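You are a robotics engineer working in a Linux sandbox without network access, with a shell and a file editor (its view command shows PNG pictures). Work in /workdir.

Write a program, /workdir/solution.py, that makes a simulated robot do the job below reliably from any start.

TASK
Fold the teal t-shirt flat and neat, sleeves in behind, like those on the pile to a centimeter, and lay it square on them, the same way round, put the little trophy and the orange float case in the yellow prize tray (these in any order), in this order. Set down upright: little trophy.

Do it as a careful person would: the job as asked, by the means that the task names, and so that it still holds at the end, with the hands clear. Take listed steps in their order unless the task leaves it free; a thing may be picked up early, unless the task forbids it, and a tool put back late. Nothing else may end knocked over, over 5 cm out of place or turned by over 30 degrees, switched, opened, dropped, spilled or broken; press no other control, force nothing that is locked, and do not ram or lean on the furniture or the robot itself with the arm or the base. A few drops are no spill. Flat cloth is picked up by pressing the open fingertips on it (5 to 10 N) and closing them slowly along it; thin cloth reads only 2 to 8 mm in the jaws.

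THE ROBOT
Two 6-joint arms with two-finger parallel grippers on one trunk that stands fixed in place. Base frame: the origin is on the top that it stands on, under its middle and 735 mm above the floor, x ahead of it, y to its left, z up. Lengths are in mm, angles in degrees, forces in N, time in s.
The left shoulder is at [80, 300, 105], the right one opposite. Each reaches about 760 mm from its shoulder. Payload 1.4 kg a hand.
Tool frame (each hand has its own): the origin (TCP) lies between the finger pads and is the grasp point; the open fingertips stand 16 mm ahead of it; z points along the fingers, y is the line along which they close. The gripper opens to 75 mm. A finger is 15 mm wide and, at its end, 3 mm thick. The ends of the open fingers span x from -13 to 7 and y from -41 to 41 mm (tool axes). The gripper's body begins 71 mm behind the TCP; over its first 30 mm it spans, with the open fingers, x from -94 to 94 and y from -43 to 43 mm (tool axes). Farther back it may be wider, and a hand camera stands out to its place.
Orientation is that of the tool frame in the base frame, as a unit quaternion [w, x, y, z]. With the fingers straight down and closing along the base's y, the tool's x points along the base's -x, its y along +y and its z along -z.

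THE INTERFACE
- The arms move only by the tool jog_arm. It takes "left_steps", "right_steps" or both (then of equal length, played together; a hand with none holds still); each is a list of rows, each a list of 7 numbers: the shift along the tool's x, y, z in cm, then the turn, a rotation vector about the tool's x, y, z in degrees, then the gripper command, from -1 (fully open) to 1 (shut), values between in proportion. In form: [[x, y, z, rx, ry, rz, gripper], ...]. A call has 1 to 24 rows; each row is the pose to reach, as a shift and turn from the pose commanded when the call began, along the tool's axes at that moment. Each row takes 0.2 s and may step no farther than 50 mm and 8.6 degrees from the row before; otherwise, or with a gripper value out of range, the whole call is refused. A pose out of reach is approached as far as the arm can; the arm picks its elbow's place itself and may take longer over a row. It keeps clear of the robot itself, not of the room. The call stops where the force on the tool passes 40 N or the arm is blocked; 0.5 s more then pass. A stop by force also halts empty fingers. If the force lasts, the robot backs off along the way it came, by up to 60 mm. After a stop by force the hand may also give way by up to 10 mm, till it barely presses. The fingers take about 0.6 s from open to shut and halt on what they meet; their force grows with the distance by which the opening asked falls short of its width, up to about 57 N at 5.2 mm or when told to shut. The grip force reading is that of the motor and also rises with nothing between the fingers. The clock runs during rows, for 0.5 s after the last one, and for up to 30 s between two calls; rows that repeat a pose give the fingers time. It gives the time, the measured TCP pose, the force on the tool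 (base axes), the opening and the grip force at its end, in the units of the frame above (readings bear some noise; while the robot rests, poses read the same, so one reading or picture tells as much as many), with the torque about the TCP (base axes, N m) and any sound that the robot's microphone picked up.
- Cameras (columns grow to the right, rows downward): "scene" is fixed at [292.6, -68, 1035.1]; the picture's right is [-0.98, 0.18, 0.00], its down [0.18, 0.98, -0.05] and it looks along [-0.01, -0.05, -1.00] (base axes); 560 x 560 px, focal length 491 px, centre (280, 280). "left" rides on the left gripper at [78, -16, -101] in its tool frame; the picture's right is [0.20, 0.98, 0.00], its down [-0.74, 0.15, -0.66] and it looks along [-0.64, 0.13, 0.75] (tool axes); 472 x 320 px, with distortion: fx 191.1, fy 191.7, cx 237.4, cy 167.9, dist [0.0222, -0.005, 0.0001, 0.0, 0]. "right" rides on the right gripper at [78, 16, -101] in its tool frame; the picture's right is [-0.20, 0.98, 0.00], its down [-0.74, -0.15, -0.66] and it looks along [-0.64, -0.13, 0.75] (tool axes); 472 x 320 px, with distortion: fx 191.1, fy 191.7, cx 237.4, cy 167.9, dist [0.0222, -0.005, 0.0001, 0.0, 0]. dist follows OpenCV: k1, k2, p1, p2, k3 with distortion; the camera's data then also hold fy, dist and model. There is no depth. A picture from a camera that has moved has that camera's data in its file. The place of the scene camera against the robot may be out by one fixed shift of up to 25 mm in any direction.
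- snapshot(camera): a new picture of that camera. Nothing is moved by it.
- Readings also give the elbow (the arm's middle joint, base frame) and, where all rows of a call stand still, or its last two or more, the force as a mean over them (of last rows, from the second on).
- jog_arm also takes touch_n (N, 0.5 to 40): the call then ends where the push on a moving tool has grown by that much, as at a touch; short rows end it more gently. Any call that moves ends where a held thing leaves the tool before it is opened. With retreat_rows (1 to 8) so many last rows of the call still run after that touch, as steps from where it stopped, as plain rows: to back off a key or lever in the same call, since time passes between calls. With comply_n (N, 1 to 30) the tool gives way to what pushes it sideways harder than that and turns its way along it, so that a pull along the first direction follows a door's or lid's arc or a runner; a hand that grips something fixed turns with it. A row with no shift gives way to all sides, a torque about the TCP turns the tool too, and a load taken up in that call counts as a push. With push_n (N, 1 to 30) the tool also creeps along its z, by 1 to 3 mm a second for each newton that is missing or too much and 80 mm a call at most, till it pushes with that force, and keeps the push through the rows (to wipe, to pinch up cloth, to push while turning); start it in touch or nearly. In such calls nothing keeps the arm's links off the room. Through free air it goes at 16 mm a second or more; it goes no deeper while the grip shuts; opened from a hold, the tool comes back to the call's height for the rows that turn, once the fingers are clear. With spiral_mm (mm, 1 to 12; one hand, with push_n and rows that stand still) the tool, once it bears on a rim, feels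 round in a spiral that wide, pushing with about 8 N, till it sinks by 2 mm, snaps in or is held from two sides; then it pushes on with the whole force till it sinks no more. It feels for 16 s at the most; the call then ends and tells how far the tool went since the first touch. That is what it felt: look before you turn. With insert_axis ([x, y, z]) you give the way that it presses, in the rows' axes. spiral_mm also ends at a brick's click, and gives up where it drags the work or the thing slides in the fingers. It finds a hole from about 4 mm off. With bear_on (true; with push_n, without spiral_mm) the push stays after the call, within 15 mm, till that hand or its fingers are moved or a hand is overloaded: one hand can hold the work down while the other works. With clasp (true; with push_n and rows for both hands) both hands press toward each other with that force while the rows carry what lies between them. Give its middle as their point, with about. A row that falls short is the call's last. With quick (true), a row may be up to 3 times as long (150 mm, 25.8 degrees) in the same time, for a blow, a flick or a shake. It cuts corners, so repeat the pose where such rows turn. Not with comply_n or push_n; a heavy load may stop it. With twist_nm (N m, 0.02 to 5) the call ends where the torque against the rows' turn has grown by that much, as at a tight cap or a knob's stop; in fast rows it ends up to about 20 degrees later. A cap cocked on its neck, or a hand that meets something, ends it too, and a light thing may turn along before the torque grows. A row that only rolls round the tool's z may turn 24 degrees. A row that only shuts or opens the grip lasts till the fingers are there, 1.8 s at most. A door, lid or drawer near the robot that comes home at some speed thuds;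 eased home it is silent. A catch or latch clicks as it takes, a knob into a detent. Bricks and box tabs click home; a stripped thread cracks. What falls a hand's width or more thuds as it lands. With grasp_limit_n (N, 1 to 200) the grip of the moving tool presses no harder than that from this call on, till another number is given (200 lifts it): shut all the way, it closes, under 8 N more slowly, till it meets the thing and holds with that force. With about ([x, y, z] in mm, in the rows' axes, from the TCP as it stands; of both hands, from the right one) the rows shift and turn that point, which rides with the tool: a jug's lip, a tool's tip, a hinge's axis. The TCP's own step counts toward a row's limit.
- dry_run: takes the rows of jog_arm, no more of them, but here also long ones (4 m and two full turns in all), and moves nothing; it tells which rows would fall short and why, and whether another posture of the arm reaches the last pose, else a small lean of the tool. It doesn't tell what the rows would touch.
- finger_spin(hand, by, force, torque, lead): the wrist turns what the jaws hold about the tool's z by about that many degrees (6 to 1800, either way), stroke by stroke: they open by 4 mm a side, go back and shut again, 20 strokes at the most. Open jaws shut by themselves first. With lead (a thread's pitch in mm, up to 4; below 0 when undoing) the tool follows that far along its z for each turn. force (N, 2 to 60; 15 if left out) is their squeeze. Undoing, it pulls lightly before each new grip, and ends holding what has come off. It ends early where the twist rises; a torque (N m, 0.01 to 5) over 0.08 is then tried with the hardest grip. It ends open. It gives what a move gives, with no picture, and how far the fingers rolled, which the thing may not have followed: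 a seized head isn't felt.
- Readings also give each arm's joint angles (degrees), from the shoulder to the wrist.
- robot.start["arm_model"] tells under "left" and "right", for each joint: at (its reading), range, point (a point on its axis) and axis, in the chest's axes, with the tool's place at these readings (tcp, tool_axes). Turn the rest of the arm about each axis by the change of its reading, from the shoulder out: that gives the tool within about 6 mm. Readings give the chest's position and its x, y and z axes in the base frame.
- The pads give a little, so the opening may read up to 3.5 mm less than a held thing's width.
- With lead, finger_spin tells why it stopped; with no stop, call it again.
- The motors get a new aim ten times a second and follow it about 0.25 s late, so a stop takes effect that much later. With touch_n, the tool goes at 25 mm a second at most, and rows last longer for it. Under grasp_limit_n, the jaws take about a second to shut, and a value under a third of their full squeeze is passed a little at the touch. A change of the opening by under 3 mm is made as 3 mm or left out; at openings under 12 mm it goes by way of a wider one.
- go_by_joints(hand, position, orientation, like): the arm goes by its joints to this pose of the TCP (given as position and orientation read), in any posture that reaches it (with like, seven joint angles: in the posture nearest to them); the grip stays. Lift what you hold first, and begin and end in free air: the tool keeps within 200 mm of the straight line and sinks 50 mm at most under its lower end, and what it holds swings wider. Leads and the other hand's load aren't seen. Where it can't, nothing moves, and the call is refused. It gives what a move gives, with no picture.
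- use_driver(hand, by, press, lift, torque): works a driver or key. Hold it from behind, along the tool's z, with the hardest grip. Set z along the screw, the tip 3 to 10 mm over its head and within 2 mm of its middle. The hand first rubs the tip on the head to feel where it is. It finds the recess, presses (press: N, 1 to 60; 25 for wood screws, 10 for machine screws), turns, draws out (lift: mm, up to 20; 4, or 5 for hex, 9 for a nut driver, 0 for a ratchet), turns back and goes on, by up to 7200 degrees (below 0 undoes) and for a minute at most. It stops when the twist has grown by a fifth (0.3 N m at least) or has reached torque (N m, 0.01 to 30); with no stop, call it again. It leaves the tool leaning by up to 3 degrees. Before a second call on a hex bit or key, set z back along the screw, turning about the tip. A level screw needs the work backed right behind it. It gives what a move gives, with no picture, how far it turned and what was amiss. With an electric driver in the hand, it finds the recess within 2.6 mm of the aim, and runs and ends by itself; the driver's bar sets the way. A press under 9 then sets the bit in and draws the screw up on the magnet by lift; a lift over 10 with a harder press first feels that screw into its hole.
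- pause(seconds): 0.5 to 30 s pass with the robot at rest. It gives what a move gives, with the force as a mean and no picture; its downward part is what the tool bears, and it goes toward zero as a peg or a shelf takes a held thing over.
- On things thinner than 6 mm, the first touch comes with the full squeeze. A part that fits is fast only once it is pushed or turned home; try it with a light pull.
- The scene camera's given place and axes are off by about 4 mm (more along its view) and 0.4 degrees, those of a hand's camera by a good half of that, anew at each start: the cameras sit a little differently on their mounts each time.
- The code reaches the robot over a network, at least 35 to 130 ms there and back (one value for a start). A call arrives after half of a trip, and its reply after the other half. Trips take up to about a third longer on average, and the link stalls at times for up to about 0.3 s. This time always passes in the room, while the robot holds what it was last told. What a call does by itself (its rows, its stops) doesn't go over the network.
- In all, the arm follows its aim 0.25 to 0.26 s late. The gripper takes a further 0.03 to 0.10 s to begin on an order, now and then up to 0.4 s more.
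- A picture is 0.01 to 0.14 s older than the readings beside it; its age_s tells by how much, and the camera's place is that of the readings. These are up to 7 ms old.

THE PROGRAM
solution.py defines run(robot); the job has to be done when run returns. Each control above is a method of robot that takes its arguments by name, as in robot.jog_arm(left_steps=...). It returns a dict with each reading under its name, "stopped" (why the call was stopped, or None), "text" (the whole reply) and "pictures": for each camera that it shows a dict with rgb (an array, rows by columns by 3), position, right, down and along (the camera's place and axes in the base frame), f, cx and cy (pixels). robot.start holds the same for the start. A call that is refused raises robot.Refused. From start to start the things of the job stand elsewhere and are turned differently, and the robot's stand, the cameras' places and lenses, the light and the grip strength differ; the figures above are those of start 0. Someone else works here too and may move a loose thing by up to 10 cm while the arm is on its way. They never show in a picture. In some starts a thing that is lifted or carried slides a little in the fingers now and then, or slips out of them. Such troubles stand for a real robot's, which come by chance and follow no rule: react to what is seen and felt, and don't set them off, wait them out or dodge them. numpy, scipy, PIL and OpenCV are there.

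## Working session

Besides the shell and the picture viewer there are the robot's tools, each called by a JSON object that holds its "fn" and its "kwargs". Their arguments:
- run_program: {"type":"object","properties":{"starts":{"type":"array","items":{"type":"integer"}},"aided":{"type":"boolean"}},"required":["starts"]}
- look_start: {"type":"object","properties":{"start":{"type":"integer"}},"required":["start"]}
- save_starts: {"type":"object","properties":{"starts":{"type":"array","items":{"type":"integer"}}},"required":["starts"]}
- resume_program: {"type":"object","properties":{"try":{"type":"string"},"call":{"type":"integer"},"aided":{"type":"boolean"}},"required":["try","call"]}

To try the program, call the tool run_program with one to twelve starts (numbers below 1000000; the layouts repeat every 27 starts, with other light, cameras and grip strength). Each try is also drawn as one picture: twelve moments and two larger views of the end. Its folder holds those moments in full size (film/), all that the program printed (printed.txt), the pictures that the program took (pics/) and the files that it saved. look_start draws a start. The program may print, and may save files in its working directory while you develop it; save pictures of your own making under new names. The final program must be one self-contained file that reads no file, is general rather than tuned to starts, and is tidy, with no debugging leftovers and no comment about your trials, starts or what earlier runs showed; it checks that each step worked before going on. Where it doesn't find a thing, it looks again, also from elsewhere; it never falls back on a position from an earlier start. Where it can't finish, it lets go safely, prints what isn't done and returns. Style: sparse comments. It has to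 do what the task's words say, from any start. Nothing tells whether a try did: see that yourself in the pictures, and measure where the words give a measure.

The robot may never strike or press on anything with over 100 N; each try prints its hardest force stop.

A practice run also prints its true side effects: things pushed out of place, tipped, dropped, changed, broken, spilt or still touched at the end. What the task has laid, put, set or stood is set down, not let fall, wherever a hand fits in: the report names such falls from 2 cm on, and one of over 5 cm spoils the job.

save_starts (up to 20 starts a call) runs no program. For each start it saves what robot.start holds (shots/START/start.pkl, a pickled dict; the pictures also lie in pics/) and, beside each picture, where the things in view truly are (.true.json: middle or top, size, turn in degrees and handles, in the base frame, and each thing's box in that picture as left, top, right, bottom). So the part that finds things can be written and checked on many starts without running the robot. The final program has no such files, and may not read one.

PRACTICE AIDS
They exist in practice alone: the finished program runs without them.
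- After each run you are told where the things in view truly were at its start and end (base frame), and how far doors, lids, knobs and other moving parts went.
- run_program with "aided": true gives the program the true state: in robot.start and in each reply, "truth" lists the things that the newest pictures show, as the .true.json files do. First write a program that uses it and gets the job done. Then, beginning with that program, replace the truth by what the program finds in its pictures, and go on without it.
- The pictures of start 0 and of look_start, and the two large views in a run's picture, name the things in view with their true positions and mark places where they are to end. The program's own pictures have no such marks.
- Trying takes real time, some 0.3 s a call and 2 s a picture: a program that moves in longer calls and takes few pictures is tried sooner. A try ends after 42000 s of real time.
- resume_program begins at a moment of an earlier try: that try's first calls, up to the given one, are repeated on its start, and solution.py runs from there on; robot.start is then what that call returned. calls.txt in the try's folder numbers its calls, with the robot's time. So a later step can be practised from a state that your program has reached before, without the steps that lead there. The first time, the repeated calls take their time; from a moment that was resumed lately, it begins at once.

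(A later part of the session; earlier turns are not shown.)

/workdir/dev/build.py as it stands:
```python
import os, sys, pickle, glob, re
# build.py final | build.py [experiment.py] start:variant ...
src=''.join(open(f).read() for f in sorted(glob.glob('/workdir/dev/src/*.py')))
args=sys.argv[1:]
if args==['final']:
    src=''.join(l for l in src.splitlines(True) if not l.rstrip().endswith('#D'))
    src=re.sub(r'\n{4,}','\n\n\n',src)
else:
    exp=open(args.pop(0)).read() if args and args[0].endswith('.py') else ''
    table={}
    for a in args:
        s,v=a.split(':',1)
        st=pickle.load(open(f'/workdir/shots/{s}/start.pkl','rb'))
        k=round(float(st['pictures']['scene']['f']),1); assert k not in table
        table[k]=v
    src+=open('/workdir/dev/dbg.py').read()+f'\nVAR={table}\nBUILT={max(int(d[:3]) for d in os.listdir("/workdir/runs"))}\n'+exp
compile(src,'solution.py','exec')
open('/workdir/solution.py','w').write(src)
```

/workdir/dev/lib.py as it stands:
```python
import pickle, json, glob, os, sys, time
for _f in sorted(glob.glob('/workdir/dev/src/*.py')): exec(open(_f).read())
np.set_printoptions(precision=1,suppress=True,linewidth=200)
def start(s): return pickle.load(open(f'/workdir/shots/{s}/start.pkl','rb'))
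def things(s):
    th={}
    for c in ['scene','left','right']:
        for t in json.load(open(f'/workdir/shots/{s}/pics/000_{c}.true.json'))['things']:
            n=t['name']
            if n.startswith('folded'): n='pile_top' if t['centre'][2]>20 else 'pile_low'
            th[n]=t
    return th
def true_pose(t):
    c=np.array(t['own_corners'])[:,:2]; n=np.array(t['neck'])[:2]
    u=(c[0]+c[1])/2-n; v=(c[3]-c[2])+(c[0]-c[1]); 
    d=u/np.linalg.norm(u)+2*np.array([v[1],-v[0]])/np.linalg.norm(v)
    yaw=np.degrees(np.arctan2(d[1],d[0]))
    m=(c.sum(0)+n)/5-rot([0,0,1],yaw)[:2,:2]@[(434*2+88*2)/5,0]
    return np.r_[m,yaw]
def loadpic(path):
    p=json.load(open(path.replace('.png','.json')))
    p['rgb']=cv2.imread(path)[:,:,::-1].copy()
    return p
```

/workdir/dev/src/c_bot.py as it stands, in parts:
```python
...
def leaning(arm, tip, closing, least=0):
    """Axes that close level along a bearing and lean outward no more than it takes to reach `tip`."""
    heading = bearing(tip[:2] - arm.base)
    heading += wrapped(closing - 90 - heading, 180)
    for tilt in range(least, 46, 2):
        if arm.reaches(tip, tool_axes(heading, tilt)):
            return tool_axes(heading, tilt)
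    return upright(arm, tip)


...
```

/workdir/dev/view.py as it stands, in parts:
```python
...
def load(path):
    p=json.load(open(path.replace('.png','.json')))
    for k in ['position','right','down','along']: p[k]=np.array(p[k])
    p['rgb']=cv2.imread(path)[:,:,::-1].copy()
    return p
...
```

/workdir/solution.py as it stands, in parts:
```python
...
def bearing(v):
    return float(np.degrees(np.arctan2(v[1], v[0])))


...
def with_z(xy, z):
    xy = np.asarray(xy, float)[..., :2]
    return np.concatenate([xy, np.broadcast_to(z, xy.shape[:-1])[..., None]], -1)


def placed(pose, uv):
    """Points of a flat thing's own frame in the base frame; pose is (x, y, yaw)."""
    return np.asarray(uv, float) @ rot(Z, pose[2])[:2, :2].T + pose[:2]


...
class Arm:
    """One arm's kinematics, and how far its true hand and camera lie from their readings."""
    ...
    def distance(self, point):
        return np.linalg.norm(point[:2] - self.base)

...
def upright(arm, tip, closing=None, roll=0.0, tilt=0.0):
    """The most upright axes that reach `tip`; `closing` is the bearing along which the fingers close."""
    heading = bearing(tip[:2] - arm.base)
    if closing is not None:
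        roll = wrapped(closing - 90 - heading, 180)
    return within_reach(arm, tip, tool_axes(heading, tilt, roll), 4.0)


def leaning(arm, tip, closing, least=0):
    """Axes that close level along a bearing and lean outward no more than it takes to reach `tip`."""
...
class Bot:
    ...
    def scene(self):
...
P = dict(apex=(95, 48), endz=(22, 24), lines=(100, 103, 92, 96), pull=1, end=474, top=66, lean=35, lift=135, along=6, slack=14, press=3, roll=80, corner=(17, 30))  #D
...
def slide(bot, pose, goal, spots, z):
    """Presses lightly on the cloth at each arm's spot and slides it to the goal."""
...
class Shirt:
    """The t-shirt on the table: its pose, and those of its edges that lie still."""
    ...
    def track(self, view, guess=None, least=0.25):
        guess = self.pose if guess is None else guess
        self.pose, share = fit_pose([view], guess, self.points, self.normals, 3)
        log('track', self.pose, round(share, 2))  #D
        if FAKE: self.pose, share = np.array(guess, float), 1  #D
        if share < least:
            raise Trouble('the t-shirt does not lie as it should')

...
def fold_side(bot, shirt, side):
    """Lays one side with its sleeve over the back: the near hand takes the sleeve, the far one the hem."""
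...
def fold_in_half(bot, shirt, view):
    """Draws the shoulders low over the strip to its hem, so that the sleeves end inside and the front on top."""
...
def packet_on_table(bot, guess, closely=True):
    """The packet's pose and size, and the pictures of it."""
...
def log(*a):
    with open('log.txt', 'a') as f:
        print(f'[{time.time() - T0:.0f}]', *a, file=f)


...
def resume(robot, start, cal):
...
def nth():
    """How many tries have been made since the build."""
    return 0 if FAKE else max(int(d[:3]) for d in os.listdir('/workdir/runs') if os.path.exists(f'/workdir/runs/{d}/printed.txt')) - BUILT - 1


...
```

```bash
cd /workdir/dev; cat src/g_main.py dbg.py e21.py fake.py; cat y.sh x.sh
```

```text
CARRY_Z = 40.0


def finger_points(tip, R, gap):
    """Points along the edges of both fingers."""
    edges = np.linspace(FINGER[:4] * [0.8, 0.6, 1] - [0, 0, 3], FINGER[4:], 8).reshape(-1, 3) + [0, gap / 2, 0] - TIP
    return np.vstack([edges, edges * [1, -1, 1]]) @ R.T + tip


def way_around(a, b, obstacle, room=70):
    """The places from a to b, by a detour where the straight line comes too near the obstacle."""
    def nearest(places):
        line = np.vstack([np.linspace(p, q, 30) for p, q in zip([a] + places, places)])
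        return np.linalg.norm(line - obstacle, axis=1).min()

    ways = [[b]] + [[obstacle + r * unit(deg), b] for r in (85, 110, 140) for deg in range(0, 360, 20)]
    room = min(room, *(np.linalg.norm(p - obstacle) - 2 for p in (a, b)))
    return min(ways, key=lambda way: 20 * max(0, room - nearest(way)) + np.linalg.norm(np.diff([a] + way, axis=0), axis=1).sum())


def choose_grasp(arm, name, pose, others):
    """The axes and the width for gripping a small thing low down, leaning as little as may be."""
    tip, options = with_z(pose, 2), []
    outward = bearing(tip[:2] - arm.base)
    for quarter in range(4):
        heading, width = pose[2] + 90 * quarter, SIZES[name][1 - quarter % 2]
        for lean in range(0, 51, 3) if abs(wrapped(heading - outward)) < 100 else []:
            R = tool_axes(heading, lean)
            if arm.reaches(tip + (CARRY_Z + 6) * Z, R) and not arm.cramped(tip, R):
                room = clearance(finger_points(tip, R, width + 24), others)
                options.append((lean + 0.4 * width + 0.1 * abs(wrapped(heading - outward)) + 5 * max(0, 10 - room), R, width))
                break
    if not options:
        raise Trouble(f'the {name} is out of reach')
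    return min(options, key=lambda option: option[0])[1:]


def look_closely(bot, arm, name, near, floor=0.0):
    view = bot.look(arm)
    pose, fit = locate([view], name, near, 110, floor)
    keep(view, 'r_close_' + name.split()[-1]); log('close', name, pose, round(fit, 2), 'true', truth_of(name))  #D
    if FAKE: return np.array(near)  #D
    if fit < LEAST_FIT[name]:
        raise Trouble(f'the {name} is not where it was')
    return pose


def pick(bot, arm, name, pose, others):
    """Grips a small thing low down and lifts it; tells where the fingers were and how wide it is."""
    for _ in range(5):
        R, width = choose_grasp(arm, name, pose, others)
        gap = min(75, width + 30)
        if np.linalg.norm(arm.aim.tip[:2] - pose[:2]) > 1 and arm.aim.tip[2] < 80:
            bot.move({arm: [arm.aim.but(tip=with_z(arm.aim.tip, 85))]})
        bot.travel(arm, with_z(pose, 85), R)
        bot.move({arm: [arm.aim.but(gap=gap)] * 2})
        seen = look_closely(bot, arm, name, pose)
        moved, pose = np.linalg.norm(seen[:2] - pose[:2]), seen
        if moved > 15:
            continue
        R, width = choose_grasp(arm, name, pose, others)
        gap = min(75, width + 30)
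        for z in (64, 36):
            bot.move({arm: [Aim(with_z(pose, z), R, gap, 0)]})
            bot.trim([arm])
        seen = look_closely(bot, arm, name, pose)
        moved, pose = np.linalg.norm(seen[:2] - pose[:2]), seen
        if moved < 8:
            break
    else:
        raise Trouble(f'the {name} did not stay in its place')
    bot.move({arm: [Aim(with_z(pose, 18), R, gap, 0)]})
    bot.trim([arm])
    bot.move({arm: [Aim(with_z(pose, 5), R, gap, 0), Aim(with_z(pose, 2), R, gap, 1.5)]})
    grip = Aim(with_z(pose, bot.where(arm)[0][2] + 1), R, gap, 0)
    bot.move({arm: [grip]})
    for _ in range(4):
        before = bot.opening(arm)
        bot.move({arm: [grip.but(gap=0)] * 4}, grasp_limit_n=20)
        if before - bot.opening(arm) < 1:
            break
    grip = grip.but(tip=with_z(pose, bot.where(arm)[0][2]), gap=0)
    log('grip', name, grip.tip, 'gap', bot.opening(arm), 'tilt', np.degrees(np.arccos(-R[2, 2])))  #D
    if FAKE: bot.read[arm.name + '_finger_gap'] = width  #D
    if not width - 4.5 < bot.opening(arm) < width + 3:
        raise Trouble(f'the {name} was not gripped squarely')
    bot.move({arm: [grip.shifted(10 * Z), grip.shifted(CARRY_Z * Z)]}, step=15)
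    return grip, width


def choose_slot(arm, name, grip, width, tray, others):
    """Where in the tray to set a thing down, and the hand's axes there."""
    inside = np.array(SIZES[TRAY][:2]) / 2 - 4
    length = sum(SIZES[name][:2]) - width
    body = block(length, width, 0, SIZES[name][2]) @ rot(Z, bearing(grip.R[:2, 1]) + 90).T
    fingers = finger_points(grip.tip[2] * Z, grip.R, width + 10)
    options = []
    for angle in range(-180, 180, 10):
        shape = np.vstack([body, fingers]) @ rot(Z, angle).T + TRAY_FLOOR * Z
        for along in (-34, -28, -22, 22, 28, 34):
            slot = with_z(placed(tray, [0, along]), 0)
            points = shape + slot
            room = min((inside - np.abs(local(tray, points[points[:, 2] < 31]))).min(), clearance(points, others))
            off = abs(wrapped(bearing(grip.R[:2, 1]) + angle - 90 - bearing(slot[:2] - arm.base)))
            options.append((0.05 * off - min(room, 11) - 0.03 * abs(along) - 0.01 * arm.distance(slot) * (name == TROPHY), room, slot, angle))
    for _, room, slot, angle in sorted(options, key=lambda option: option[0]):
        R = rot(Z, angle) @ grip.R
        if room > 2 and not arm.cramped(slot, R) and all(arm.reaches(slot + z * Z, R) for z in (5, CARRY_Z + 6)):
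            return slot, R
    raise Trouble(f'no place for the {name} was found in the tray')


def put_in_tray(bot, name, found):
    arm, tray = bot.right, found[TRAY]
    others = [(found[other], SIZES[other]) for other in found if other not in (name, TRAY)]
    grip, width = pick(bot, arm, name, found[name], others + [(tray, SIZES[TRAY])])
    for _ in range(4):
        slot, R = choose_slot(arm, name, grip, width, tray, others)
        start, goal = arm.aim, Aim(with_z(slot, grip.tip[2] + CARRY_Z), R, 0, 0)
        places = way_around(start.tip[:2], slot[:2], found[TROPHY][:2]) if name == CASE and TROPHY in found else [slot]
        bot.move({arm: [start.toward(goal, (k + 1) / len(places)).but(tip=with_z(xy, goal.tip[2])) for k, xy in enumerate(places)]}, step=30)
        if FAKE: bot.read[arm.name + '_finger_gap'] = width  #D
        if abs(bot.opening(arm) - width) > 6:
            raise Trouble(f'the {name} slipped out of the fingers')
        seen, fit = locate([bot.look(arm), bot.scene()], TRAY, tray, 110)
        peek(bot, arm, 'tray'); log('tray', seen, fit, 'true', truth_of(TRAY), 'slot', local(truth_of(TRAY), slot))  #D
        if fit < LEAST_FIT[TRAY] or np.linalg.norm(seen[:2] - tray[:2]) < 8:
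            break
        tray = seen
    for z in (CARRY_Z - 4, 16):
        bot.trim([arm])
        bot.move({arm: [goal.but(tip=with_z(slot, grip.tip[2] + z))]})
    bot.move({arm: [goal.but(tip=with_z(slot, grip.tip[2] + TRAY_FLOOR + 3)), goal.but(tip=with_z(slot, grip.tip[2] + TRAY_FLOOR - 1), press=2)]}, step=6)
    rest = goal.but(tip=with_z(slot, bot.where(arm)[0][2] + 1))
    log('set', bot.where(arm)[0] - with_z(slot, grip.tip[2]), bot.opening(arm))  #D
    bot.move({arm: [rest, rest.but(gap=width + 8), rest.but(gap=width + 8)]})
    bot.move({arm: [rest.shifted(z * Z, gap=width + wider) for z, wider in ((6, 10), (14, 16), (40, 16), (85, 16))]}, step=25)
    peek(bot, arm, 'set')  #D
    bot.park(arm)


def in_tray(found, name):
    return name in found and TRAY in found and np.all(np.abs(local(found[TRAY], found[name])) < np.array(SIZES[TRAY][:2]) / 2 - 15)


def fill_tray(bot):
    for attempt in range(8):
        found = survey(bot)
        left = [name for name in (TROPHY, CASE) if not in_tray(found, name)]
        if FAKE: left = [TROPHY, CASE][attempt:]  #D
        ready = [name for name in left if name in found and TRAY in found]
        if attempt == 7 or not ready:
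            break
        try:
            put_in_tray(bot, min(ready, key=lambda name: bot.right.distance(found[name])), found)
        except Trouble as trouble:
            log('trouble', trouble)  #D
            withdraw(bot, 60)
    if left:
        raise Trouble('not seen standing in the tray: ' + ', '.join(left))


def withdraw(bot, gap):
    """Sets down what the hands hold, opens them and takes them away."""
    for arm in bot.arms:
        for _ in range(2):
            try:
                bot.adopt(arm, arm.aim.gap)
                if arm.aim.tip[2] < 190:
                    wide = max(gap, bot.opening(arm))
                    bot.move({arm: [arm.aim.shifted(z * Z, gap=wide) for z in (1, 2, 3, max(10, 95 - arm.aim.tip[2]))]})
                bot.park(arm)
                break
            except (Trouble, bot.robot.Refused):
                continue


def do_shirt(bot):
    pose = calibrate(bot)
    save_cal(bot)  #D
    pile = find_pile(bot, pose)
    pole = [(np.array([0, 0, deg]), (92, 38, 999)) for deg in range(0, 180, 45)]
    things = [(at, SIZES[name]) for name, at in survey(bot).items()] + pole + [(pile, PILE_SIZE + [6, 16, 0])]
    stack(bot, fold(bot, pose, things), pile, things)


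def run(robot):
    P.update(**eval(variant(robot)))  #D
    bot = Bot(robot)
    for job, step in (('the t-shirt', do_shirt), ('the prize tray', fill_tray)):
        try:
            step(bot)
        except (Trouble, robot.Refused) as trouble:
            print(f'Not done, {job}: {trouble}')
            withdraw(bot, 30)


import json, os, pickle, time
np.set_printoptions(precision=1, suppress=True, linewidth=200)
T0 = time.time()
LAST = {}


def log(*a):
    with open('log.txt', 'a') as f:
        print(f'[{time.time() - T0:.0f}]', *a, file=f)


_check = Bot.check
def check(self, arms):
    for arm in arms:
        tip, R = self.where(arm)
        log(f" t={self.read['t']:.1f} {arm.name[0]} aim={arm.aim[0]} d={tip - arm.aim[0]} dr={turn_vector(R @ arm.aim.R.T)} F={np.array(self.read[arm.name + '_ft_force'])} gap={self.opening(arm)} gf={self.read[arm.name + '_gripper_force']}", self.read['stopped'] or '')
        with open('joints.txt', 'a') as f:
            print(json.dumps([arm.name, arm.asked[2].tolist(), self.joints(arm).tolist(), self.read[arm.name + '_ft_force'], tip.tolist(), arm.aim[0].tolist(), self.read[arm.name + '_moment']]), file=f)
    if self.read['stopped'] or 'reach' in self.read['text'] or 'short' in self.read['text']:
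        log([l for l in self.read['text'].split('\n') if 'reach' in l or 'stop' in l or 'short' in l])
    _check(self, arms)
Bot.check = check


def snapshot(self, camera):
    r = self.robot.snapshot(camera=camera)
    LAST['truth'] = r.get('truth', [])
    for t in LAST['truth']:
        if 'centre' in t: LAST.setdefault('all', {})[t['name'] + str(t['name'].startswith('folded') and t['centre'][2] > 20)] = t
    return View(r['pictures'][camera])
Bot.snapshot = snapshot


def keep(view, tag):
    LAST['k'] = LAST.get('k', 0) + 1
    os.makedirs('v', exist_ok=True)
    name = f"v/{LAST['k']:02d}_{tag}"
    cv2.imwrite(name + '.png', view.rgb[:, :, ::-1])
    pickle.dump(dict(pos=view.pos, R=view.R, f=view.f, c=view.c, k=view.k, truth=LAST.get('truth'), all=LAST.get('all'), free=view.free > 0), open(name + '.pkl', 'wb'))
    log('pic', name)
    return view


def true_shirt():
    return [t for t in LAST['truth'] if t['name'] == 'teal t-shirt'][0]


def show(bot, tag, view=None):
    keep(view or bot.scene(), 'S_' + tag)
    try:
        t = true_shirt()
        log(tag, {k: t[k] for k in t if k not in ('name', 'box', 'corners')})
    except IndexError:
        pass


def peek(bot, arm, tag):
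    keep(bot.look(arm), arm.name[0] + '_' + tag)


def true_frame(side):
    t = true_shirt()
    k = 0 if side > 0 else 1
    seen = np.array([t['neck'], t['own_corners'][k], t['own_corners'][3 - k]])[:, :2]
    model = np.array([(0, 0), (434, 166.5 * side), (88, 252 * side)])
    return least_squares(lambda x: (placed(x, model) - seen).ravel(), np.r_[seen[0], 0]).x


def variant(robot):
    return VAR.get(round(float(robot.start['pictures']['scene']['f']), 1), '{}')


def save_cal(bot):
    pickle.dump((bot.scene_error, bot.left.errors, bot.right.errors), open('cal.pkl', 'wb'))
    log('cal', bot.scene_error, bot.left.errors, bot.right.errors)


FAKE = os.environ.get('FAKE')


def resume(robot, start, cal):
    first = robot.start
    robot.start = pickle.load(open(f'/workdir/shots/{start}/start.pkl', 'rb'))
    bot = Bot(robot)
    if not FAKE:
        bot.scene_error, bot.left.errors, bot.right.errors = pickle.load(open(f'/workdir/runs/{cal}/cal.pkl', 'rb'))
    bot.read = robot.pause(seconds=0.5)
    for arm in bot.arms:
        bot.adopt(arm, 30)
        bot.park(arm)
    return bot


def nth():
    """How many tries have been made since the build."""
    return 0 if FAKE else max(int(d[:3]) for d in os.listdir('/workdir/runs') if os.path.exists(f'/workdir/runs/{d}/printed.txt')) - BUILT - 1


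def truth_of(name):
    t = [t for t in LAST.get('all', {}).values() if t['name'] == name]
    if not t: return np.full(3, np.nan)
    t = max(t, key=lambda t: t['centre'][2])
    return np.r_[t['centre'][:2], t.get('yaw', 0)]


def true_pile():
    return truth_of('folded teal t-shirt') - [0, 0, 90]


def state(tag, frame):
    a = LAST.get('all', {})
    if 'teal t-shirtFalse' in a:
        t = a['teal t-shirtFalse']
        log('STATE', tag, 'centre', local(frame, t['centre']), 'neck', local(frame, t['neck']), 'top', t['top_z'], 'corners', local(frame, np.array(t['own_corners'])).ravel(),
            'pile', *[np.r_[local(frame, a[k]['centre']), a[k]['yaw'] - 90 - frame[2]] for k in ('folded teal t-shirtTrue', 'folded teal t-shirtFalse') if k in a])


def corners_log(bot, tag, pile, arm=None):
    keep(bot.scene(), 'S_' + tag)
    if FAKE: return
    t = LAST['all']['teal t-shirtFalse'] if 'teal t-shirtFalse' in LAST['all'] else None
    c = np.array(t['corners']); l = local(pile, c); o = np.argsort(bearing_all(l - l.mean(0)))
    log('CORN', tag, *np.round(np.c_[l, c[:, 2]][o]).astype(int), 'neck', np.round(np.r_[local(pile, t['neck']), t['neck'][2]]), 'hem', np.round(np.c_[local(pile, np.array(t['own_corners'][:2])), np.array(t['own_corners'])[:2, 2]]).ravel(), 'top', t['top_z'], 'pile', local(pile, true_pile()), round(true_pile()[2] - pile[2]))


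def bearing_all(l):
    return np.arctan2(l[:, 1], l[:, 0])


def take_edge(bot, arm, inner, yaw, gap=44, thick=7.0, most=35):
    def at(g, z, press=0):
        R = edge_axes(yaw, min(most, np.degrees(np.arcsin(thick / max(g, 10)))))
        R = within_reach(arm, with_z(inner, 10), R)
        down = R[:, 1] * -np.sign(R[2, 1])
        return Aim(with_z(inner + down[:2] * max(g, 8) / 2, z - down[2] * max(g, 8) / 2), R, g, press)
    bot.travel(arm, at(gap, 90).tip, at(gap, 90).R)
    for z in (55, 40):
        bot.move({arm: [at(gap, z)]})
        bot.trim([arm])
    bot.move({arm: [at(gap, 10), at(gap, 0, 3)]}, step=15)
    z = bot.where(arm)[0][2] - at(gap, 0).tip[2]
    bot.move({arm: [at(g, min(z, 0), 6) for g in (gap, gap - 6, gap - 12, gap - 18, 21, 17, 14, 12, 10, 6, 0, 0)]})
    log('gap', bot.opening(arm), 'z', z, bot.where(arm)[0] - with_z(inner, 0))


def press_drag(bot, arm, pile, a, b, force=3, gap=24, across=90):
    a, b = (with_z(placed(pile, p), 48) for p in (a, b))
    R = within_reach(arm, max((a, b), key=arm.distance) + 12 * Z, edge_axes(pile[2] + across, 0))
    bot.travel(arm, a + 80 * Z, R)
    bot.move({arm: [Aim(a + 45 * Z, R, gap, 0)]})
    bot.trim([arm])
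    bot.move({arm: [Aim(a + 10 * Z, R, gap, 0), Aim(a, R, gap, force - 1)]}, step=15)
    level = bot.where(arm)[0][2]
    first = local(pile, bot.where(arm)[0])
    bot.move({arm: [Aim(with_z(a, level), R, gap, force), Aim(with_z(b, level), R, gap, force)]}, step=10)
    log('CORN hand', first, local(pile, bot.where(arm)[0]), level)
    rise(bot, [arm], 60)


def transfer(bot, pile, pose, along=-8, bite=30, path=None, strokes=()):
    arm = bot.left
    v = np.nanmedian(side_line([bot.scene()], pose, np.arange(-25., 16, 4), 95, PACKET_Z)) if not FAKE else 95
    take_edge(bot, arm, placed(pose, [along, v - bite]), pose[2])
    peek(bot, arm, 'edge')
    v0, v1 = local(pile, bot.where(arm)[0])[1], local(pose, bot.where(arm)[0])[1] + 10
    def at(v, z, lean=30):
        return Aim(with_z(placed(pile, [along, v]), z), edge_axes(pile[2], lean), 0, 0)
    for k, part in enumerate(path(v0, v1)):
        bot.move({arm: [at(*p) for p in part]}, step=25)
        bot.trim([arm])
        peek(bot, arm, f'p{k}'); corners_log(bot, f'p{k}', pile)
    log('CORN hand', local(pile, bot.where(arm)[0]), v1)
    let_go(bot, {arm: 25 * unit(pile[2] + 90)}, 24)
    corners_log(bot, 'laid', pile)
    for stroke in strokes:
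        press_drag(bot, arm, pile, *stroke)
        bot.park(arm)
        corners_log(bot, 'stroke', pile)
    bot.move({arm: [arm.aim.but(gap=72)]})
    packet_views(bot, pile, 70)


def run(robot):
    bot = resume(robot, 12, '025_start12')
    bot.scene()
    pile, arm = true_pile(), bot.left
    pose, size, _ = packet_on_table(bot, np.array([375., 52, 6]), False)
    goal = np.r_[placed(pile, [0, -272]), pile[2]]
    shove(bot, arm, pose, goal)
    pose, size, _ = packet_on_table(bot, goal, False)
    corners_log(bot, 'before', pile)
    up = lambda v0, top: [(v0, 30), (v0 + 10, 100), (v0 + 50, top), (-50, top + 5)]
    steep = lambda v0, v1: [up(v0, 150), [(v1 - 60, 150)], [(v1 - 26, 112), (v1 - 10, 75), (v1, 56)]]
    V = [dict(path=steep, strokes=[([70, 62], [96, 62]), ([-62, 55], [-88, 55])])][nth()]
    transfer(bot, pile, pose, **V)
# runs solution.py against a kinematic stand-in (pictures are rendered teal outlines) to catch plain bugs
import sys,os; exec(open('/workdir/dev/lib.py').read())
os.environ['FAKE']='1'
_t=open('/workdir/dev/t8.py').read(); exec(_t[_t.index('def segs'):_t.index("if __name__")])
class Refused(Exception): pass
class Fake:
    Refused=Refused
    def __init__(s,n):
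        s.start=start(n); s.th=things(n); s.pose=true_pose(s.th['teal t-shirt']); s.r=dict(s.start); s.arm={h:Arm(s.start,h) for h in('left','right')}
        s.cmd={h:(np.array(s.r[h+'_position']),from_quat(s.r[h+'_orientation'])) for h in s.arm}; s.c0=dict(s.cmd); s.r['stopped']=None; s.r['text']=''; s.calls=0
    def set(s,h,p,R,g=None):
        s.cmd[h]=(p,R); p=p.copy(); p[2]=max(p[2],-R[2,2]*16)
        q,ok=s.arm[h].inverse(p,R,np.array(s.r[h+'_joint angles'])[Arm.JOINTS])
        if not ok: q,ok=s.arm[h].inverse(p,R)
        if not ok: print('FAKE: unreachable',h,p)
        a=np.zeros(7); a[Arm.JOINTS]=q; s.r=dict(s.r); s.r.update({h+'_position':p.tolist(),h+'_orientation':to_quat(R),h+'_joint angles':a.tolist()})
        if g is not None: s.r[h+'_finger_gap']=max(3.5,37.5*(1-g))
    def go_by_joints(s,hand,position,orientation,like=None):
        s.calls+=1; s.r['t']+=1.2; s.set(hand,np.array(position),from_quat(orientation)); return s.r
    def jog_arm(s,**kw):
        s.calls+=1
        for h in s.arm:
            rows=kw.get(h+'_steps')
            if not rows: continue
            assert 1<=len(rows)<=24; p0,R0=s.cmd[h]; pp,Rp=p0,R0; k=3 if kw.get('quick') else 1
            for r in rows:
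                p,R=p0+R0@np.array(r[:3])*10,R0@turn(np.array(r[3:6]))
                if np.linalg.norm(p-pp)>50*k or np.linalg.norm(turn_vector(R@Rp.T))>8.6*k: raise Refused(f'step {np.linalg.norm(p-pp)} {np.linalg.norm(turn_vector(R@Rp.T))}')
                pp,Rp=p,R; s.set(h,p,R,r[6])
            s.r['t']+=.2*len(rows)+.5
        s.clash(); return s.r
    def clash(s):
        q={h:np.array(s.r[h+'_joint angles'])[Arm.JOINTS] for h in s.arm}
        n=near(s.arm['left'],q['left'],s.arm['right'],q['right'],1)[0]
        if n[0]<112: print('FAKE near',s.calls,n,np.round(s.cmd['left'][0]),np.round(s.cmd['right'][0]))
    def pause(s,seconds): return s.r
    def snapshot(s,camera):
        pic=dict(s.start['pictures'][camera])
        if camera!='scene':
            p0,R0=s.c0[camera]; p,R=np.array(s.r[camera+'_position']),from_quat(s.r[camera+'_orientation']); Q=R@R0.T
            pic['position']=p+Q@(np.array(pic['position'])-p0)
            for k in('right','down','along'): pic[k]=Q@np.array(pic[k])
            v=View(pic); h,w=v.light.shape; uv=np.stack(np.meshgrid(np.arange(w),np.arange(h)),-1)
            g=local(s.pose,v.ground(uv,2)).astype(np.float32)
            m=np.full((1200,1200,3),150,np.uint8); cv2.fillPoly(m,[np.round((OUTLINE+600)*16).astype(np.int32)],(50,130,135),cv2.LINE_AA,4)
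            pic['rgb']=cv2.remap(m,g[...,0]+600,g[...,1]+600,cv2.INTER_LINEAR,borderMode=cv2.BORDER_REPLICATE)
        return dict(pictures={camera:pic},truth=list(s.th.values()))
if __name__=='__main__':
    for n in sys.argv[1:]:
        os.makedirs('/tmp/fake',exist_ok=True); os.chdir('/tmp/fake'); os.system('rm -rf log.txt v')
        g={}; exec(open('/workdir/solution.py').read(),g); f=Fake(int(n)); g['run'](f)
        print(n,'calls',f.calls,'t',round(f.r['t'])); os.system("grep -v ' t=\\|pic \\|centre' log.txt | cut -c1-150")
# y.sh runfolder : side pictures (right camera) and top views of a transfer
cd /workdir
grep -E "^\[[0-9]+\] (CORN|gap|edge down|laid|packet|union|print|on pile)" runs/$1/log.txt | cut -d']' -f2- | sed 's/  */ /g;s/\[ /[/g' | cut -c1-150
V0=-340 RES=1.9 python3 dev/pv.py 6 35 $(ls runs/$1/v/*_S_*.png | grep -v packet | tail -6)
python3 - $1 <<'P'
import cv2,numpy as np,glob,sys
a=cv2.imread('dev/o.png'); fs=sorted(glob.glob(f'runs/{sys.argv[1]}/v/*_l_*.png'))[-8:]
ims=[cv2.imread(f)[:240,46:426] for f in fs]
while len(ims)%4: ims.append(ims[0]*0)
b=np.vstack([np.hstack(ims[k:k+4]) for k in range(0,len(ims),4)])
a=cv2.resize(a,(b.shape[1],int(a.shape[0]*b.shape[1]/a.shape[1])));cv2.imwrite('dev/o.png',np.vstack([a,b]))
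P
# x.sh runfolders : transfer experiment summary + pictures
cd /workdir
for r in "$@"; do echo == $r; grep -E "^\[[0-9]+\] (CORN|gap|edge down|laid|packet|union|print|on pile)" runs/$r/log.txt | cut -d']' -f2- | sed 's/  */ /g;s/\[ /[/g'; done
V0=-340 RES=1.6 python3 dev/pv.py 5 35 $(for r in "$@"; do ls runs/$r/v/*_S_*.png | grep -v packet; done); cp dev/o.png dev/o2.png
python3 dev/sh.py 150,620,-160,160,1.4,10 4 $(for r in "$@"; do ls runs/$r/v/*_l_*.png | grep -v packet; done)
python3 -c "
import cv2,numpy as np
a=cv2.imread('dev/o2.png');b=cv2.imread('dev/o.png');b=cv2.resize(b,(a.shape[1],int(b.shape[0]*a.shape[1]/b.shape[1])));cv2.imwrite('dev/o.png',np.vstack([a,b]))"
```

```bash
cd /workdir; sed -i 's/for tilt in range(least, 46, 2):/for tilt in range(least, 55, 2):/' dev/src/c_bot.py; grep -n "range(least" dev/src/c_bot.py; sed -n 60,72p runs/025_start12/calls.txt | cut -c1-150; grep -E "^\[[0-9]+\] (goal|track|grips|held|fold|corners|STATE|flap|half|packet)" runs/025_start12/log.txt | cut -c1-260; cat dev/pv.py dev/sh.py; ls runs/025_start12
```

```text
51:    for tilt in range(least, 55, 2):
123:            for count in range(least, least + 12):
60 46.8 s jog_arm
61 47.5 s jog_arm
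62 48.5 s jog_arm
63 50.3 s jog_arm
64 51.5 s jog_arm
65 53.6 s go_by_joints
66 55.6 s go_by_joints
67 55.6 s snapshot
68 57.6 s go_by_joints
69 59.3 s go_by_joints
70 60.1 s jog_arm
71 60.9 s jog_arm
72 62.1 s jog_arm
[92] goal [ 85. -65.   0.] 5.636330446093521
[233] track [ 85.6 -65.4  -0.5] 0.99
[325] grips [101.8 237.9] [435.  144.1]
[389] track [ 88.3 -58.6  -0.3] 0.81
[440] track [ 89.6 -57.3  -0.6] 0.73
[483] track [ 90.2 -56.5  -0.7] 0.54
[514] track [ 91.1 -52.1  -1.4] 0.32
[518] held [ nan  nan  nan 87.7 89.8 91.1 93.4  nan  nan  nan  nan 83.4] [-37.7  47. ] [-37.9  47.9]
[581] flap {'centre': [294.0, -88.0, 5.0], 'top_z': 35.0, 'own_corners': [[524.0, -6.0, 15.0], [522.0, -227.0, 2.0], [173.0, -310.0, 2.0], [193.0, -103.0, 14.0]], 'lies_open': 0.8, 'neck': [93.0, -55.0, 2.0]}
[581] track [ 89.6 -57.1  -0.6] 0.83
[581] fold 1 [91.6 93.3 93.9 94.3 94.5 95.  97.5 99.3 98.9 97.2 89.5 81.2]
[581] goal [75. 55.  0.] 6.141612330676891
[682] track [79.3 60.  -1.8] 0.76
[736] grips [102.3 237.9] [435.3 143.7]
[763] track [82.4 50.2 -0.6] 0.61
[803] track [87.1 47.5  0. ] 0.43
[830] track [89.5 45.   1.1] 0.41
[861] track [88.7 42.7  2. ] 0.38
[863] held [  nan   nan   nan  90.4  92.3  94.7  97.   98.4   nan  99.8 100.1  98.7] [-29.3  43.3] [-31.9  40.3]
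[884] track [90.3 41.   2.9] 0.36
[887] held [ nan  nan  nan 85.4 86.1 87.1 88.4 89.3 91.1 91.7 90.7 90.2] [-30.6  26.7] [-31.9  23.1]
[950] flap {'centre': [294.0, 51.0, 7.0], 'top_z': 31.0, 'own_corners': [[508.0, 87.0, 21.0], [521.0, 30.0, 11.0], [187.0, 83.0, 13.0], [195.0, 10.0, 17.0]], 'lies_open': 0.55, 'neck': [92.0, 40.0, 2.0]}
[950] track [90.8 40.5  3. ] 0.96
[950] fold -1 [-84.2 -86.6 -88.7 -90.  -91.6 -93.6 -94.8 -96.2 -96.9 -96.5 -96.1 -94.8]
[1008] corners [11.7 91.8] [ 10.2 -85.4] grips [32.1 70.3] [ 30.5 -62.4] middle -2.381333665279106
[1169] halfheld {'centre': [447.0, 56.0, 13.0], 'top_z': 49.0, 'own_corners': [[523.0, 94.0, 6.0], [534.0, 29.0, 7.0], [462.0, 91.0, 14.0], [479.0, 7.0, 17.0]], 'lies_open': 0.26, 'neck': [520.0, 54.0, 23.0]}
[1169] STATE halfheld centre [356.5  -3.4] neck [429.3  -9.3] top 49.0 corners [434.4  30.5 441.9 -35.  373.3  30.7 385.8 -54.1] pile [273.9 232.3   3. ] [273.5 225.3   1. ]
[1236] half {'centre': [447.0, 55.0, 13.0], 'top_z': 36.0, 'own_corners': [[522.0, 94.0, 6.0], [533.0, 29.0, 7.0], [461.0, 92.0, 13.0], [478.0, 7.0, 17.0]], 'lies_open': 0.29, 'neck': [563.0, 55.0, 2.0]}
[1236] STATE half centre [356.4  -4.4] neck [472.3 -10.6] top 36.0 corners [433.4  30.5 440.9 -35.  372.4  31.8 384.8 -54. ] pile [273.9 232.3   3. ] [273.5 225.3   1. ]
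[1436] packet [323.3 -40.7 181.1] [232.  198.6] 0.8888888888888888
[1436] STATE packet centre [13.3  2.1] neck [-104.7    3.4] top 36.0 corners [-63.4 -35.4 -73.2  27.8   1.6 -32.7 -16.7  49.7] pile [ -35.2 -327.  -175.1] [ -35.1 -320.  -177.1]
[1841] packet [308.9 -36.2   8.7] [229.7 197. ] 0.9026618990862137
[1841] STATE packet centre [9.5 1.8] neck [-108.1    6.7] top 36.0 corners [-67.6 -39.  -78.6  27.5  -2.9 -32.7 -18.6  49.6] pile [ 91.6 313.   -2.7] [ 90.5 306.1  -4.7]
[2025] packet [372.1  53.5   3.5] [229.6 198.5] 2.8931449644027216
[2025] STATE packet centre [11.   0.8] neck [-107.1    4. ] top 36.0 corners [-66.7 -40.5 -77.7  25.3  -1.2 -34.5 -18.2  48.7] pile [ -5.8 234.2   2.5] [ -6.2 227.3   0.5]
[2138] STATE edge centre [10.2  4.8] neck [-107.7    9.1] top 36.0 corners [-66.5 -36.6 -78.3  31.3  -1.9 -29.5 -19.9  52.8] pile [ -5.8 234.2   2.5] [ -6.2 227.3   0.5]
[2278] STATE over centre [ 18.6 -20.2] neck [-69.8   0.6] top 172.0 corners [-53.7 -60.3 -52.3  15.    8.2 -43.3 -12.3   2.9] pile [0.8 2.6 0.3] [ 0.1 -4.3 -1.7]
[2342] STATE laid centre [15.8  2.1] neck [-80.1   7.7] top 78.0 corners [-55.8 -51.  -63.2  26.1   6.2 -33.1 -16.4  42.5] pile [0.8 2.6 0.3] [ 0.1 -4.3 -1.7]
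[2408] STATE onpile centre [15.8  2.1] neck [-81.1   7.8] top 78.0 corners [-56.8 -50.9 -64.2  26.2   6.2 -33.1 -16.5  41.5] pile [0.8 2.6 0.3] [ 0.1 -4.3 -1.7]
# pv.py COLS z files : pictures drawn from above in the top pile shirt's frame, with its outline and the shirt's true points
import sys; _a=sys.argv; sys.argv=_a[:1]
exec(open('/workdir/dev/vw.py').read())
ims=[]; res=float(os.environ.get('RES',1.0)); V0=float(os.environ.get('V0',-150))
for f in [f for f in _a[3:] if f.endswith('png')]:
    v=loadv(f); a=pickle.load(open(f[:-4]+'.pkl','rb'))['all']; p=a['folded teal t-shirtTrue']; fr=np.r_[p['centre'][:2],p['yaw']-90]
    im=v.top_view(v.rgb,np.arange(-150,150,res),np.arange(V0,140,res),float(_a[2]),fr)[0][:,:,::-1].copy()
    px=lambda uv:(int(round((uv[1]-V0)/res)),int(round((uv[0]+150)/res)))
    cv2.rectangle(im,px((-114.5,-94.5)),px((114.5,94.5)),(0,0,255),1)
    t=a.get('teal t-shirtFalse')
    for c in t['corners']+[t['neck']]: cv2.circle(im,px(local(fr,v.ground(v.project(np.array(c)),float(_a[2])))),2,(0,255,255),-1)
    ims.append(label(im,f))
sheet(ims,int(_a[1]))
# sh.py x0,x1,y0,y1,res,z COLS files : like vw.py, with whole hand pictures
import sys; _a=sys.argv; sys.argv=_a[:1]
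exec(open('/workdir/dev/vw.py').read())
a=[float(x) for x in _a[1].split(',')]
sheet([label(ortho(loadv(f),*a) if '_S_' in f else cv2.imread(f)[:260,40:432].copy(),f) for f in _a[3:] if f.endswith('png')],int(_a[2]))
cal.pkl
calls.txt
film.png
joints.txt
log.txt
printed.txt
solution.py
v
```

```bash
cd /workdir; cat > dev/e22.py <<'E'


def run(robot):
    bot = resume(robot, 12, '025_start12')
    V = eval(open('/workdir/dev/variants.txt').read())[nth()]
    log('variant', V)
    whole = V.pop('whole', False)
    P['hem'] = {**P['hem'], **V.pop('hem', {})}
    P.update(V)
    shirt = Shirt(np.array([85.6, -65.4, -0.5]))
    shirt.track(bot.scene())
    view = fold_side(bot, shirt, 1)
    if whole:
        goal = np.array([75., 55, 0])
        slide(bot, shirt.pose, goal, {bot.left: (70, 60), bot.right: (330, 60)}, 4)
        shirt.track(bot.scene(), goal)
        view = fold_side(bot, shirt, -1)
        pose = fold_in_half(bot, shirt, view)
        packet_on_table(bot, pose, True)
E
cat > dev/variants.txt <<'E'
[dict(),
 dict(hem={1: ((8.5, 8.5), 22, None, 0, 80)}),
 dict(hem={1: ((10, 3), 26, 105, 13, 0)}),
 dict(hem={1: ((3, 10), 26, 160, -13, 40)}),
 dict(hem={1: ((12, 12), 30, None, 0, 0)}),
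]
E
python3 dev/build.py dev/e22.py; cp dev/variants.txt /tmp/variants.txt; python3 dev/fake.py 12
cat > /tmp/h.py <<'E'
import pickle
exec(open('/workdir/solution.py').read())
st=pickle.load(open('/workdir/shots/12/start.pkl','rb'))
pose=np.array([85.6,-65.4,-.5])
for side in (1,-1):
  arm=Arm(st,'right' if side>0 else 'left')
  pose=np.array([85.6,-65.4,-.5]) if side>0 else np.array([79,60,0.])
  hem=placed(pose,[424,154*side])
  R=upright(arm,with_z(hem,10),tilt=38); print(side,'dist',arm.distance(hem),'heading',bearing(hem-arm.base),'closing',bearing(R[:2,1]),'tilt',np.degrees(np.arccos(-R[2,2])))
  for c in (45,75,90,105,120,135,150,160,180):
    R=leaning(arm,with_z(hem,10),pose[2]+c*side,38); print(c,'closing',round(bearing(R[:2,1])),'slope',round(np.degrees(np.arcsin(R[2,1]))),'tilt',round(np.degrees(np.arccos(-R[2,2]))),'toward',round(bearing(R[:2,2])))
E
python3 /tmp/h.py
```

```text
[0] variant {}
[0] track [118.4 -58.5  -5.3] 0.09
[0] gaps [3.5, 3.5]
[0] grips [101.7 239.5] [427.3 137.5]
[1] track [127.2 -48.   -8.4] 0.09
[1] track [119.  -62.9  -5. ] 0.06
[1] track [106.  -36.5  -7.4] 0.0
[1] track [133.4 -52.4 -13.6] 0.05
[1] held [  nan   nan   nan   nan   nan   nan 105.    nan   nan   nan   nan 113.1] [-45.5  46.5] [-45.5  46.5]
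[1] track [119.7 -64.1  -4.9] 0.17
[1] fold 1 [92. 92. 92. 92. 92. 92. 92. 92. 92. 92. 92. 92.]
12 calls 15 t 30
1 dist 592.8680391478786 heading 40.46913564791524 closing 130.46913564791524 tilt 38.00000000000001
45 closing 130 slope 0 tilt 34 toward 40
75 closing 130 slope 0 tilt 34 toward 40
90 closing 90 slope 0 tilt 44 toward 0
105 closing 104 slope 0 tilt 38 toward 15
120 closing 120 slope 0 tilt 38 toward 30
135 closing 134 slope 0 tilt 38 toward 44
150 closing 150 slope 0 tilt 38 toward 60
160 closing 160 slope 0 tilt 38 toward 70
180 closing 180 slope 0 tilt 50 toward 90
-1 dist 593.0028836354845 heading -41.65038938397573 closing 48.34961061602428 tilt 38.00000000000001
45 closing 48 slope 0 tilt 34 toward -42
75 closing 48 slope 0 tilt 34 toward -42
90 closing 90 slope 0 tilt 44 toward 0
105 closing 75 slope 0 tilt 38 toward -15
120 closing 60 slope 0 tilt 38 toward -30
135 closing 45 slope 0 tilt 38 toward -45
150 closing 30 slope 0 tilt 38 toward -60
160 closing 20 slope 0 tilt 38 toward -70
180 closing 0 slope 0 tilt 48 toward -90
```

{"fn": "resume_program", "kwargs": {"try": "025_start12", "call": 67, "aided": true}}

```text
start 12: the program ran to its end; ended at 81 s after 26 calls; force stops 0; side effects: none; picture: runs/038_start12/film.png
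truly, at the start (base frame, mm): teal t-shirt middle [344.0, -117.0, 2.0], its own corners (two of the hem, then the upper outer ends) [[572.0, 54.0, 2.0], [579.0, -279.0, 2.0], [234.0, -372.0, 3.0], [224.0, 133.0, 3.0]], the middle of its top edge [141.0, -121.0, 2.0], 100% lying open; little trophy middle [511.0, -324.0, 26.0], turned -59.0 degrees; derby tray top [312.0, -472.0, 4.0], turned 95.0 degrees; orange float case middle [525.0, -456.0, 11.0], turned 95.0 degrees; folded teal t-shirt middle [352.0, 287.0, 31.0], turned 96.0 degrees; folded teal t-shirt middle [352.0, 280.0, 10.0], turned 94.0 degrees; spoon case middle [392.0, 457.0, 8.0], turned 82.0 degrees; sinker tin middle [302.0, 455.0, 8.0], turned 90.0 degrees; jig case middle [482.0, 460.0, 8.0], turned 96.0 degrees; yellow prize tray middle [312.0, -472.0, 14.0], turned 95.0 degrees; flat box left side middle [399.0, 541.0, 2.0], turned to 0.0 degrees (shut 90.0, open 0.0); flat box left back ear middle [305.0, 541.0, 2.0], turned to 0.0 degrees (shut 90.0, open 0.0); flat box left front ear middle [495.0, 541.0, 2.0], turned to -0.0 degrees (shut 90.0, open 0.0); flat box middle [399.0, 655.0, 2.0], turned 90.0 degrees; flat box front wall middle [493.0, 655.0, 2.0], turned to -0.0 degrees (shut 90.0, open 0.0); flat box wall top middle [519.0, 655.0, 2.0], turned to -0.0 degrees (shut 90.0, open 0.0)
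truly, at the end (base frame, mm): teal t-shirt middle [293.0, -91.0, 5.0], its own corners (two of the hem, then the upper outer ends) [[520.0, -13.0, 21.0], [524.0, -222.0, 2.0], [176.0, -309.0, 2.0], [187.0, -121.0, 10.0]], the middle of its top edge [92.0, -62.0, 2.0], 77% lying open; little trophy middle [511.0, -324.0, 26.0], turned -59.0 degrees; derby tray top [312.0, -472.0, 4.0], turned 95.0 degrees; orange float case middle [525.0, -456.0, 11.0], turned 95.0 degrees; yellow prize tray middle [312.0, -472.0, 14.0], turned 95.0 degrees; folded teal t-shirt middle [352.0, 287.0, 31.0], turned 96.0 degrees; folded teal t-shirt middle [352.0, 280.0, 10.0], turned 94.0 degrees
truly, parts that move: flat box left side turns from 90 (shut) to 0 (open) degrees: 0 at the start, 0 to 0 on the way, 0 at the end; flat box left back ear turns from 90 (shut) to 0 (open) degrees: 0 at the start, 0 to 0 on the way, 0 at the end; flat box left front ear turns from 90 (shut) to 0 (open) degrees: -0 at the start, -0 to -0 on the way, -0 at the end; flat box front wall turns from 90 (shut) to 0 (open) degrees: -0 at the start, -0 to -0 on the way, -0 at the end; flat box wall top turns from 90 (shut) to 0 (open) degrees: -0 at the start, -0 to -0 on the way, -0 at the end
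```

```bash
cd /workdir; r=$(ls runs | tail -1); echo $r; grep -E "^\[[0-9]+\] (variant|gaps|track|grips|held|fold|flap)" runs/$r/log.txt | cut -c1-220; ls runs/$r/v
```

```text
038_start12
[273] variant {}
[274] track [ 85.6 -65.4  -0.5] 0.99
[351] gaps [3.0, 2.1]
[351] grips [103.5 238.7] [436.2 143.6]
[402] track [ 87.  -58.9   0.4] 0.69
[432] track [ 88.7 -57.2   0.1] 0.65
[455] track [ 90.1 -55.8  -0.2] 0.53
[474] track [ 90.7 -51.1  -0.8] 0.32
[478] held [ nan  nan  nan 86.  87.6 90.3 90.8 91.6  nan  nan  nan  nan] [-44.1  39.8] [-44.7  40.4]
[531] flap {'centre': [293.0, -91.0, 5.0], 'top_z': 33.0, 'own_corners': [[520.0, -13.0, 21.0], [524.0, -222.0, 2.0], [176.0, -309.0, 2.0], [187.0, -121.0, 10.0]], 'lies_open': 0.77, 'neck': [92.0, -62.0, 2.0]}
[531] track [ 90.6 -56.9  -0.1] 0.84
[531] fold 1 [83.  84.6 85.3 85.7 87.  89.6 90.6 92.3 92.5 91.5 82.8 74.7]
01_S_held.pkl
01_S_held.png
02_r_held.pkl
02_r_held.png
03_l_cuff.pkl
03_l_cuff.png
04_S_flap.pkl
04_S_flap.png
05_r_flap.pkl
05_r_flap.png
```

{"fn": "resume_program", "kwargs": {"try": "025_start12", "call": 67, "aided": true}}

```text
start 12: the program ran to its end; ended at 86 s after 31 calls; force stops 0; side effects: none; picture: runs/039_start12/film.png
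truly, at the start (base frame, mm): teal t-shirt middle [344.0, -117.0, 2.0], its own corners (two of the hem, then the upper outer ends) [[572.0, 54.0, 2.0], [579.0, -279.0, 2.0], [234.0, -372.0, 3.0], [224.0, 133.0, 3.0]], the middle of its top edge [141.0, -121.0, 2.0], 100% lying open; little trophy middle [511.0, -324.0, 26.0], turned -59.0 degrees; derby tray top [312.0, -472.0, 4.0], turned 95.0 degrees; orange float case middle [525.0, -456.0, 11.0], turned 95.0 degrees; folded teal t-shirt middle [352.0, 287.0, 31.0], turned 96.0 degrees; folded teal t-shirt middle [352.0, 280.0, 10.0], turned 94.0 degrees; spoon case middle [392.0, 457.0, 8.0], turned 82.0 degrees; sinker tin middle [302.0, 455.0, 8.0], turned 90.0 degrees; jig case middle [482.0, 460.0, 8.0], turned 96.0 degrees; yellow prize tray middle [312.0, -472.0, 14.0], turned 95.0 degrees; flat box left side middle [399.0, 541.0, 2.0], turned to 0.0 degrees (shut 90.0, open 0.0); flat box left back ear middle [305.0, 541.0, 2.0], turned to 0.0 degrees (shut 90.0, open 0.0); flat box left front ear middle [495.0, 541.0, 2.0], turned to -0.0 degrees (shut 90.0, open 0.0); flat box middle [399.0, 655.0, 2.0], turned 90.0 degrees; flat box front wall middle [493.0, 655.0, 2.0], turned to -0.0 degrees (shut 90.0, open 0.0); flat box wall top middle [519.0, 655.0, 2.0], turned to -0.0 degrees (shut 90.0, open 0.0)
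truly, at the end (base frame, mm): teal t-shirt middle [299.0, -92.0, 4.0], its own corners (two of the hem, then the upper outer ends) [[523.0, -11.0, 11.0], [532.0, -219.0, 2.0], [189.0, -314.0, 2.0], [194.0, -122.0, 11.0]], the middle of its top edge [96.0, -68.0, 2.0], 79% lying open; little trophy middle [511.0, -324.0, 26.0], turned -59.0 degrees; derby tray top [312.0, -472.0, 4.0], turned 95.0 degrees; orange float case middle [525.0, -456.0, 11.0], turned 95.0 degrees; yellow prize tray middle [312.0, -472.0, 14.0], turned 95.0 degrees; folded teal t-shirt middle [352.0, 287.0, 31.0], turned 96.0 degrees; folded teal t-shirt middle [352.0, 280.0, 10.0], turned 94.0 degrees
truly, parts that move: flat box left side turns from 90 (shut) to 0 (open) degrees: 0 at the start, 0 to 0 on the way, 0 at the end; flat box left back ear turns from 90 (shut) to 0 (open) degrees: 0 at the start, 0 to 0 on the way, 0 at the end; flat box left front ear turns from 90 (shut) to 0 (open) degrees: -0 at the start, -0 to -0 on the way, -0 at the end; flat box front wall turns from 90 (shut) to 0 (open) degrees: -0 at the start, -0 to -0 on the way, -0 at the end; flat box wall top turns from 90 (shut) to 0 (open) degrees: -0 at the start, -0 to -0 on the way, -0 at the end; flat box left lid wing turns from 90 (shut) to 0 (open) degrees: 0 at the start, 0 to 0 on the way, 0 at the end; flat box lid turns from 90 (shut) to 0 (open) degrees: -0 at the start, -0 to -0 on the way, -0 at the end; flat box lid flap turns from 90 (shut) to 0 (open) degrees: 0 at the start, 0 to 0 on the way, 0 at the end
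```

{"fn": "resume_program", "kwargs": {"try": "025_start12", "call": 67, "aided": true}}

```text
start 12: the program ran to its end; ended at 86 s after 31 calls; force stops 0; side effects: none; picture: runs/040_start12/film.png
truly, at the start (base frame, mm): teal t-shirt middle [344.0, -117.0, 2.0], its own corners (two of the hem, then the upper outer ends) [[572.0, 54.0, 2.0], [579.0, -279.0, 2.0], [234.0, -372.0, 3.0], [224.0, 133.0, 3.0]], the middle of its top edge [141.0, -121.0, 2.0], 100% lying open; little trophy middle [511.0, -324.0, 26.0], turned -59.0 degrees; derby tray top [312.0, -472.0, 4.0], turned 95.0 degrees; orange float case middle [525.0, -456.0, 11.0], turned 95.0 degrees; folded teal t-shirt middle [352.0, 287.0, 31.0], turned 96.0 degrees; folded teal t-shirt middle [352.0, 280.0, 10.0], turned 94.0 degrees; spoon case middle [392.0, 457.0, 8.0], turned 82.0 degrees; sinker tin middle [302.0, 455.0, 8.0], turned 90.0 degrees; jig case middle [482.0, 460.0, 8.0], turned 96.0 degrees; yellow prize tray middle [312.0, -472.0, 14.0], turned 95.0 degrees; flat box left side middle [399.0, 541.0, 2.0], turned to 0.0 degrees (shut 90.0, open 0.0); flat box left back ear middle [305.0, 541.0, 2.0], turned to 0.0 degrees (shut 90.0, open 0.0); flat box left front ear middle [495.0, 541.0, 2.0], turned to -0.0 degrees (shut 90.0, open 0.0); flat box middle [399.0, 655.0, 2.0], turned 90.0 degrees; flat box front wall middle [493.0, 655.0, 2.0], turned to -0.0 degrees (shut 90.0, open 0.0); flat box wall top middle [519.0, 655.0, 2.0], turned to -0.0 degrees (shut 90.0, open 0.0)
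truly, at the end (base frame, mm): teal t-shirt middle [299.0, -90.0, 4.0], its own corners (two of the hem, then the upper outer ends) [[523.0, -22.0, 19.0], [532.0, -217.0, 2.0], [184.0, -307.0, 2.0], [193.0, -122.0, 12.0]], the middle of its top edge [98.0, -60.0, 2.0], 78% lying open; little trophy middle [511.0, -324.0, 26.0], turned -59.0 degrees; derby tray top [312.0, -472.0, 4.0], turned 95.0 degrees; orange float case middle [525.0, -456.0, 11.0], turned 95.0 degrees; yellow prize tray middle [312.0, -472.0, 14.0], turned 95.0 degrees; folded teal t-shirt middle [352.0, 287.0, 31.0], turned 96.0 degrees; folded teal t-shirt middle [352.0, 280.0, 10.0], turned 94.0 degrees
truly, parts that move: flat box left side turns from 90 (shut) to 0 (open) degrees: 0 at the start, 0 to 0 on the way, 0 at the end; flat box left back ear turns from 90 (shut) to 0 (open) degrees: 0 at the start, 0 to 0 on the way, 0 at the end; flat box left front ear turns from 90 (shut) to 0 (open) degrees: -0 at the start, -0 to -0 on the way, -0 at the end; flat box front wall turns from 90 (shut) to 0 (open) degrees: -0 at the start, -0 to -0 on the way, -0 at the end; flat box wall top turns from 90 (shut) to 0 (open) degrees: -0 at the start, -0 to -0 on the way, -0 at the end; flat box left lid wing turns from 90 (shut) to 0 (open) degrees: 0 at the start, 0 to 0 on the way, 0 at the end; flat box lid turns from 90 (shut) to 0 (open) degrees: -0 at the start, -0 to -0 on the way, -0 at the end; flat box lid flap turns from 90 (shut) to 0 (open) degrees: 0 at the start, 0 to 0 on the way, 0 at the end
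```

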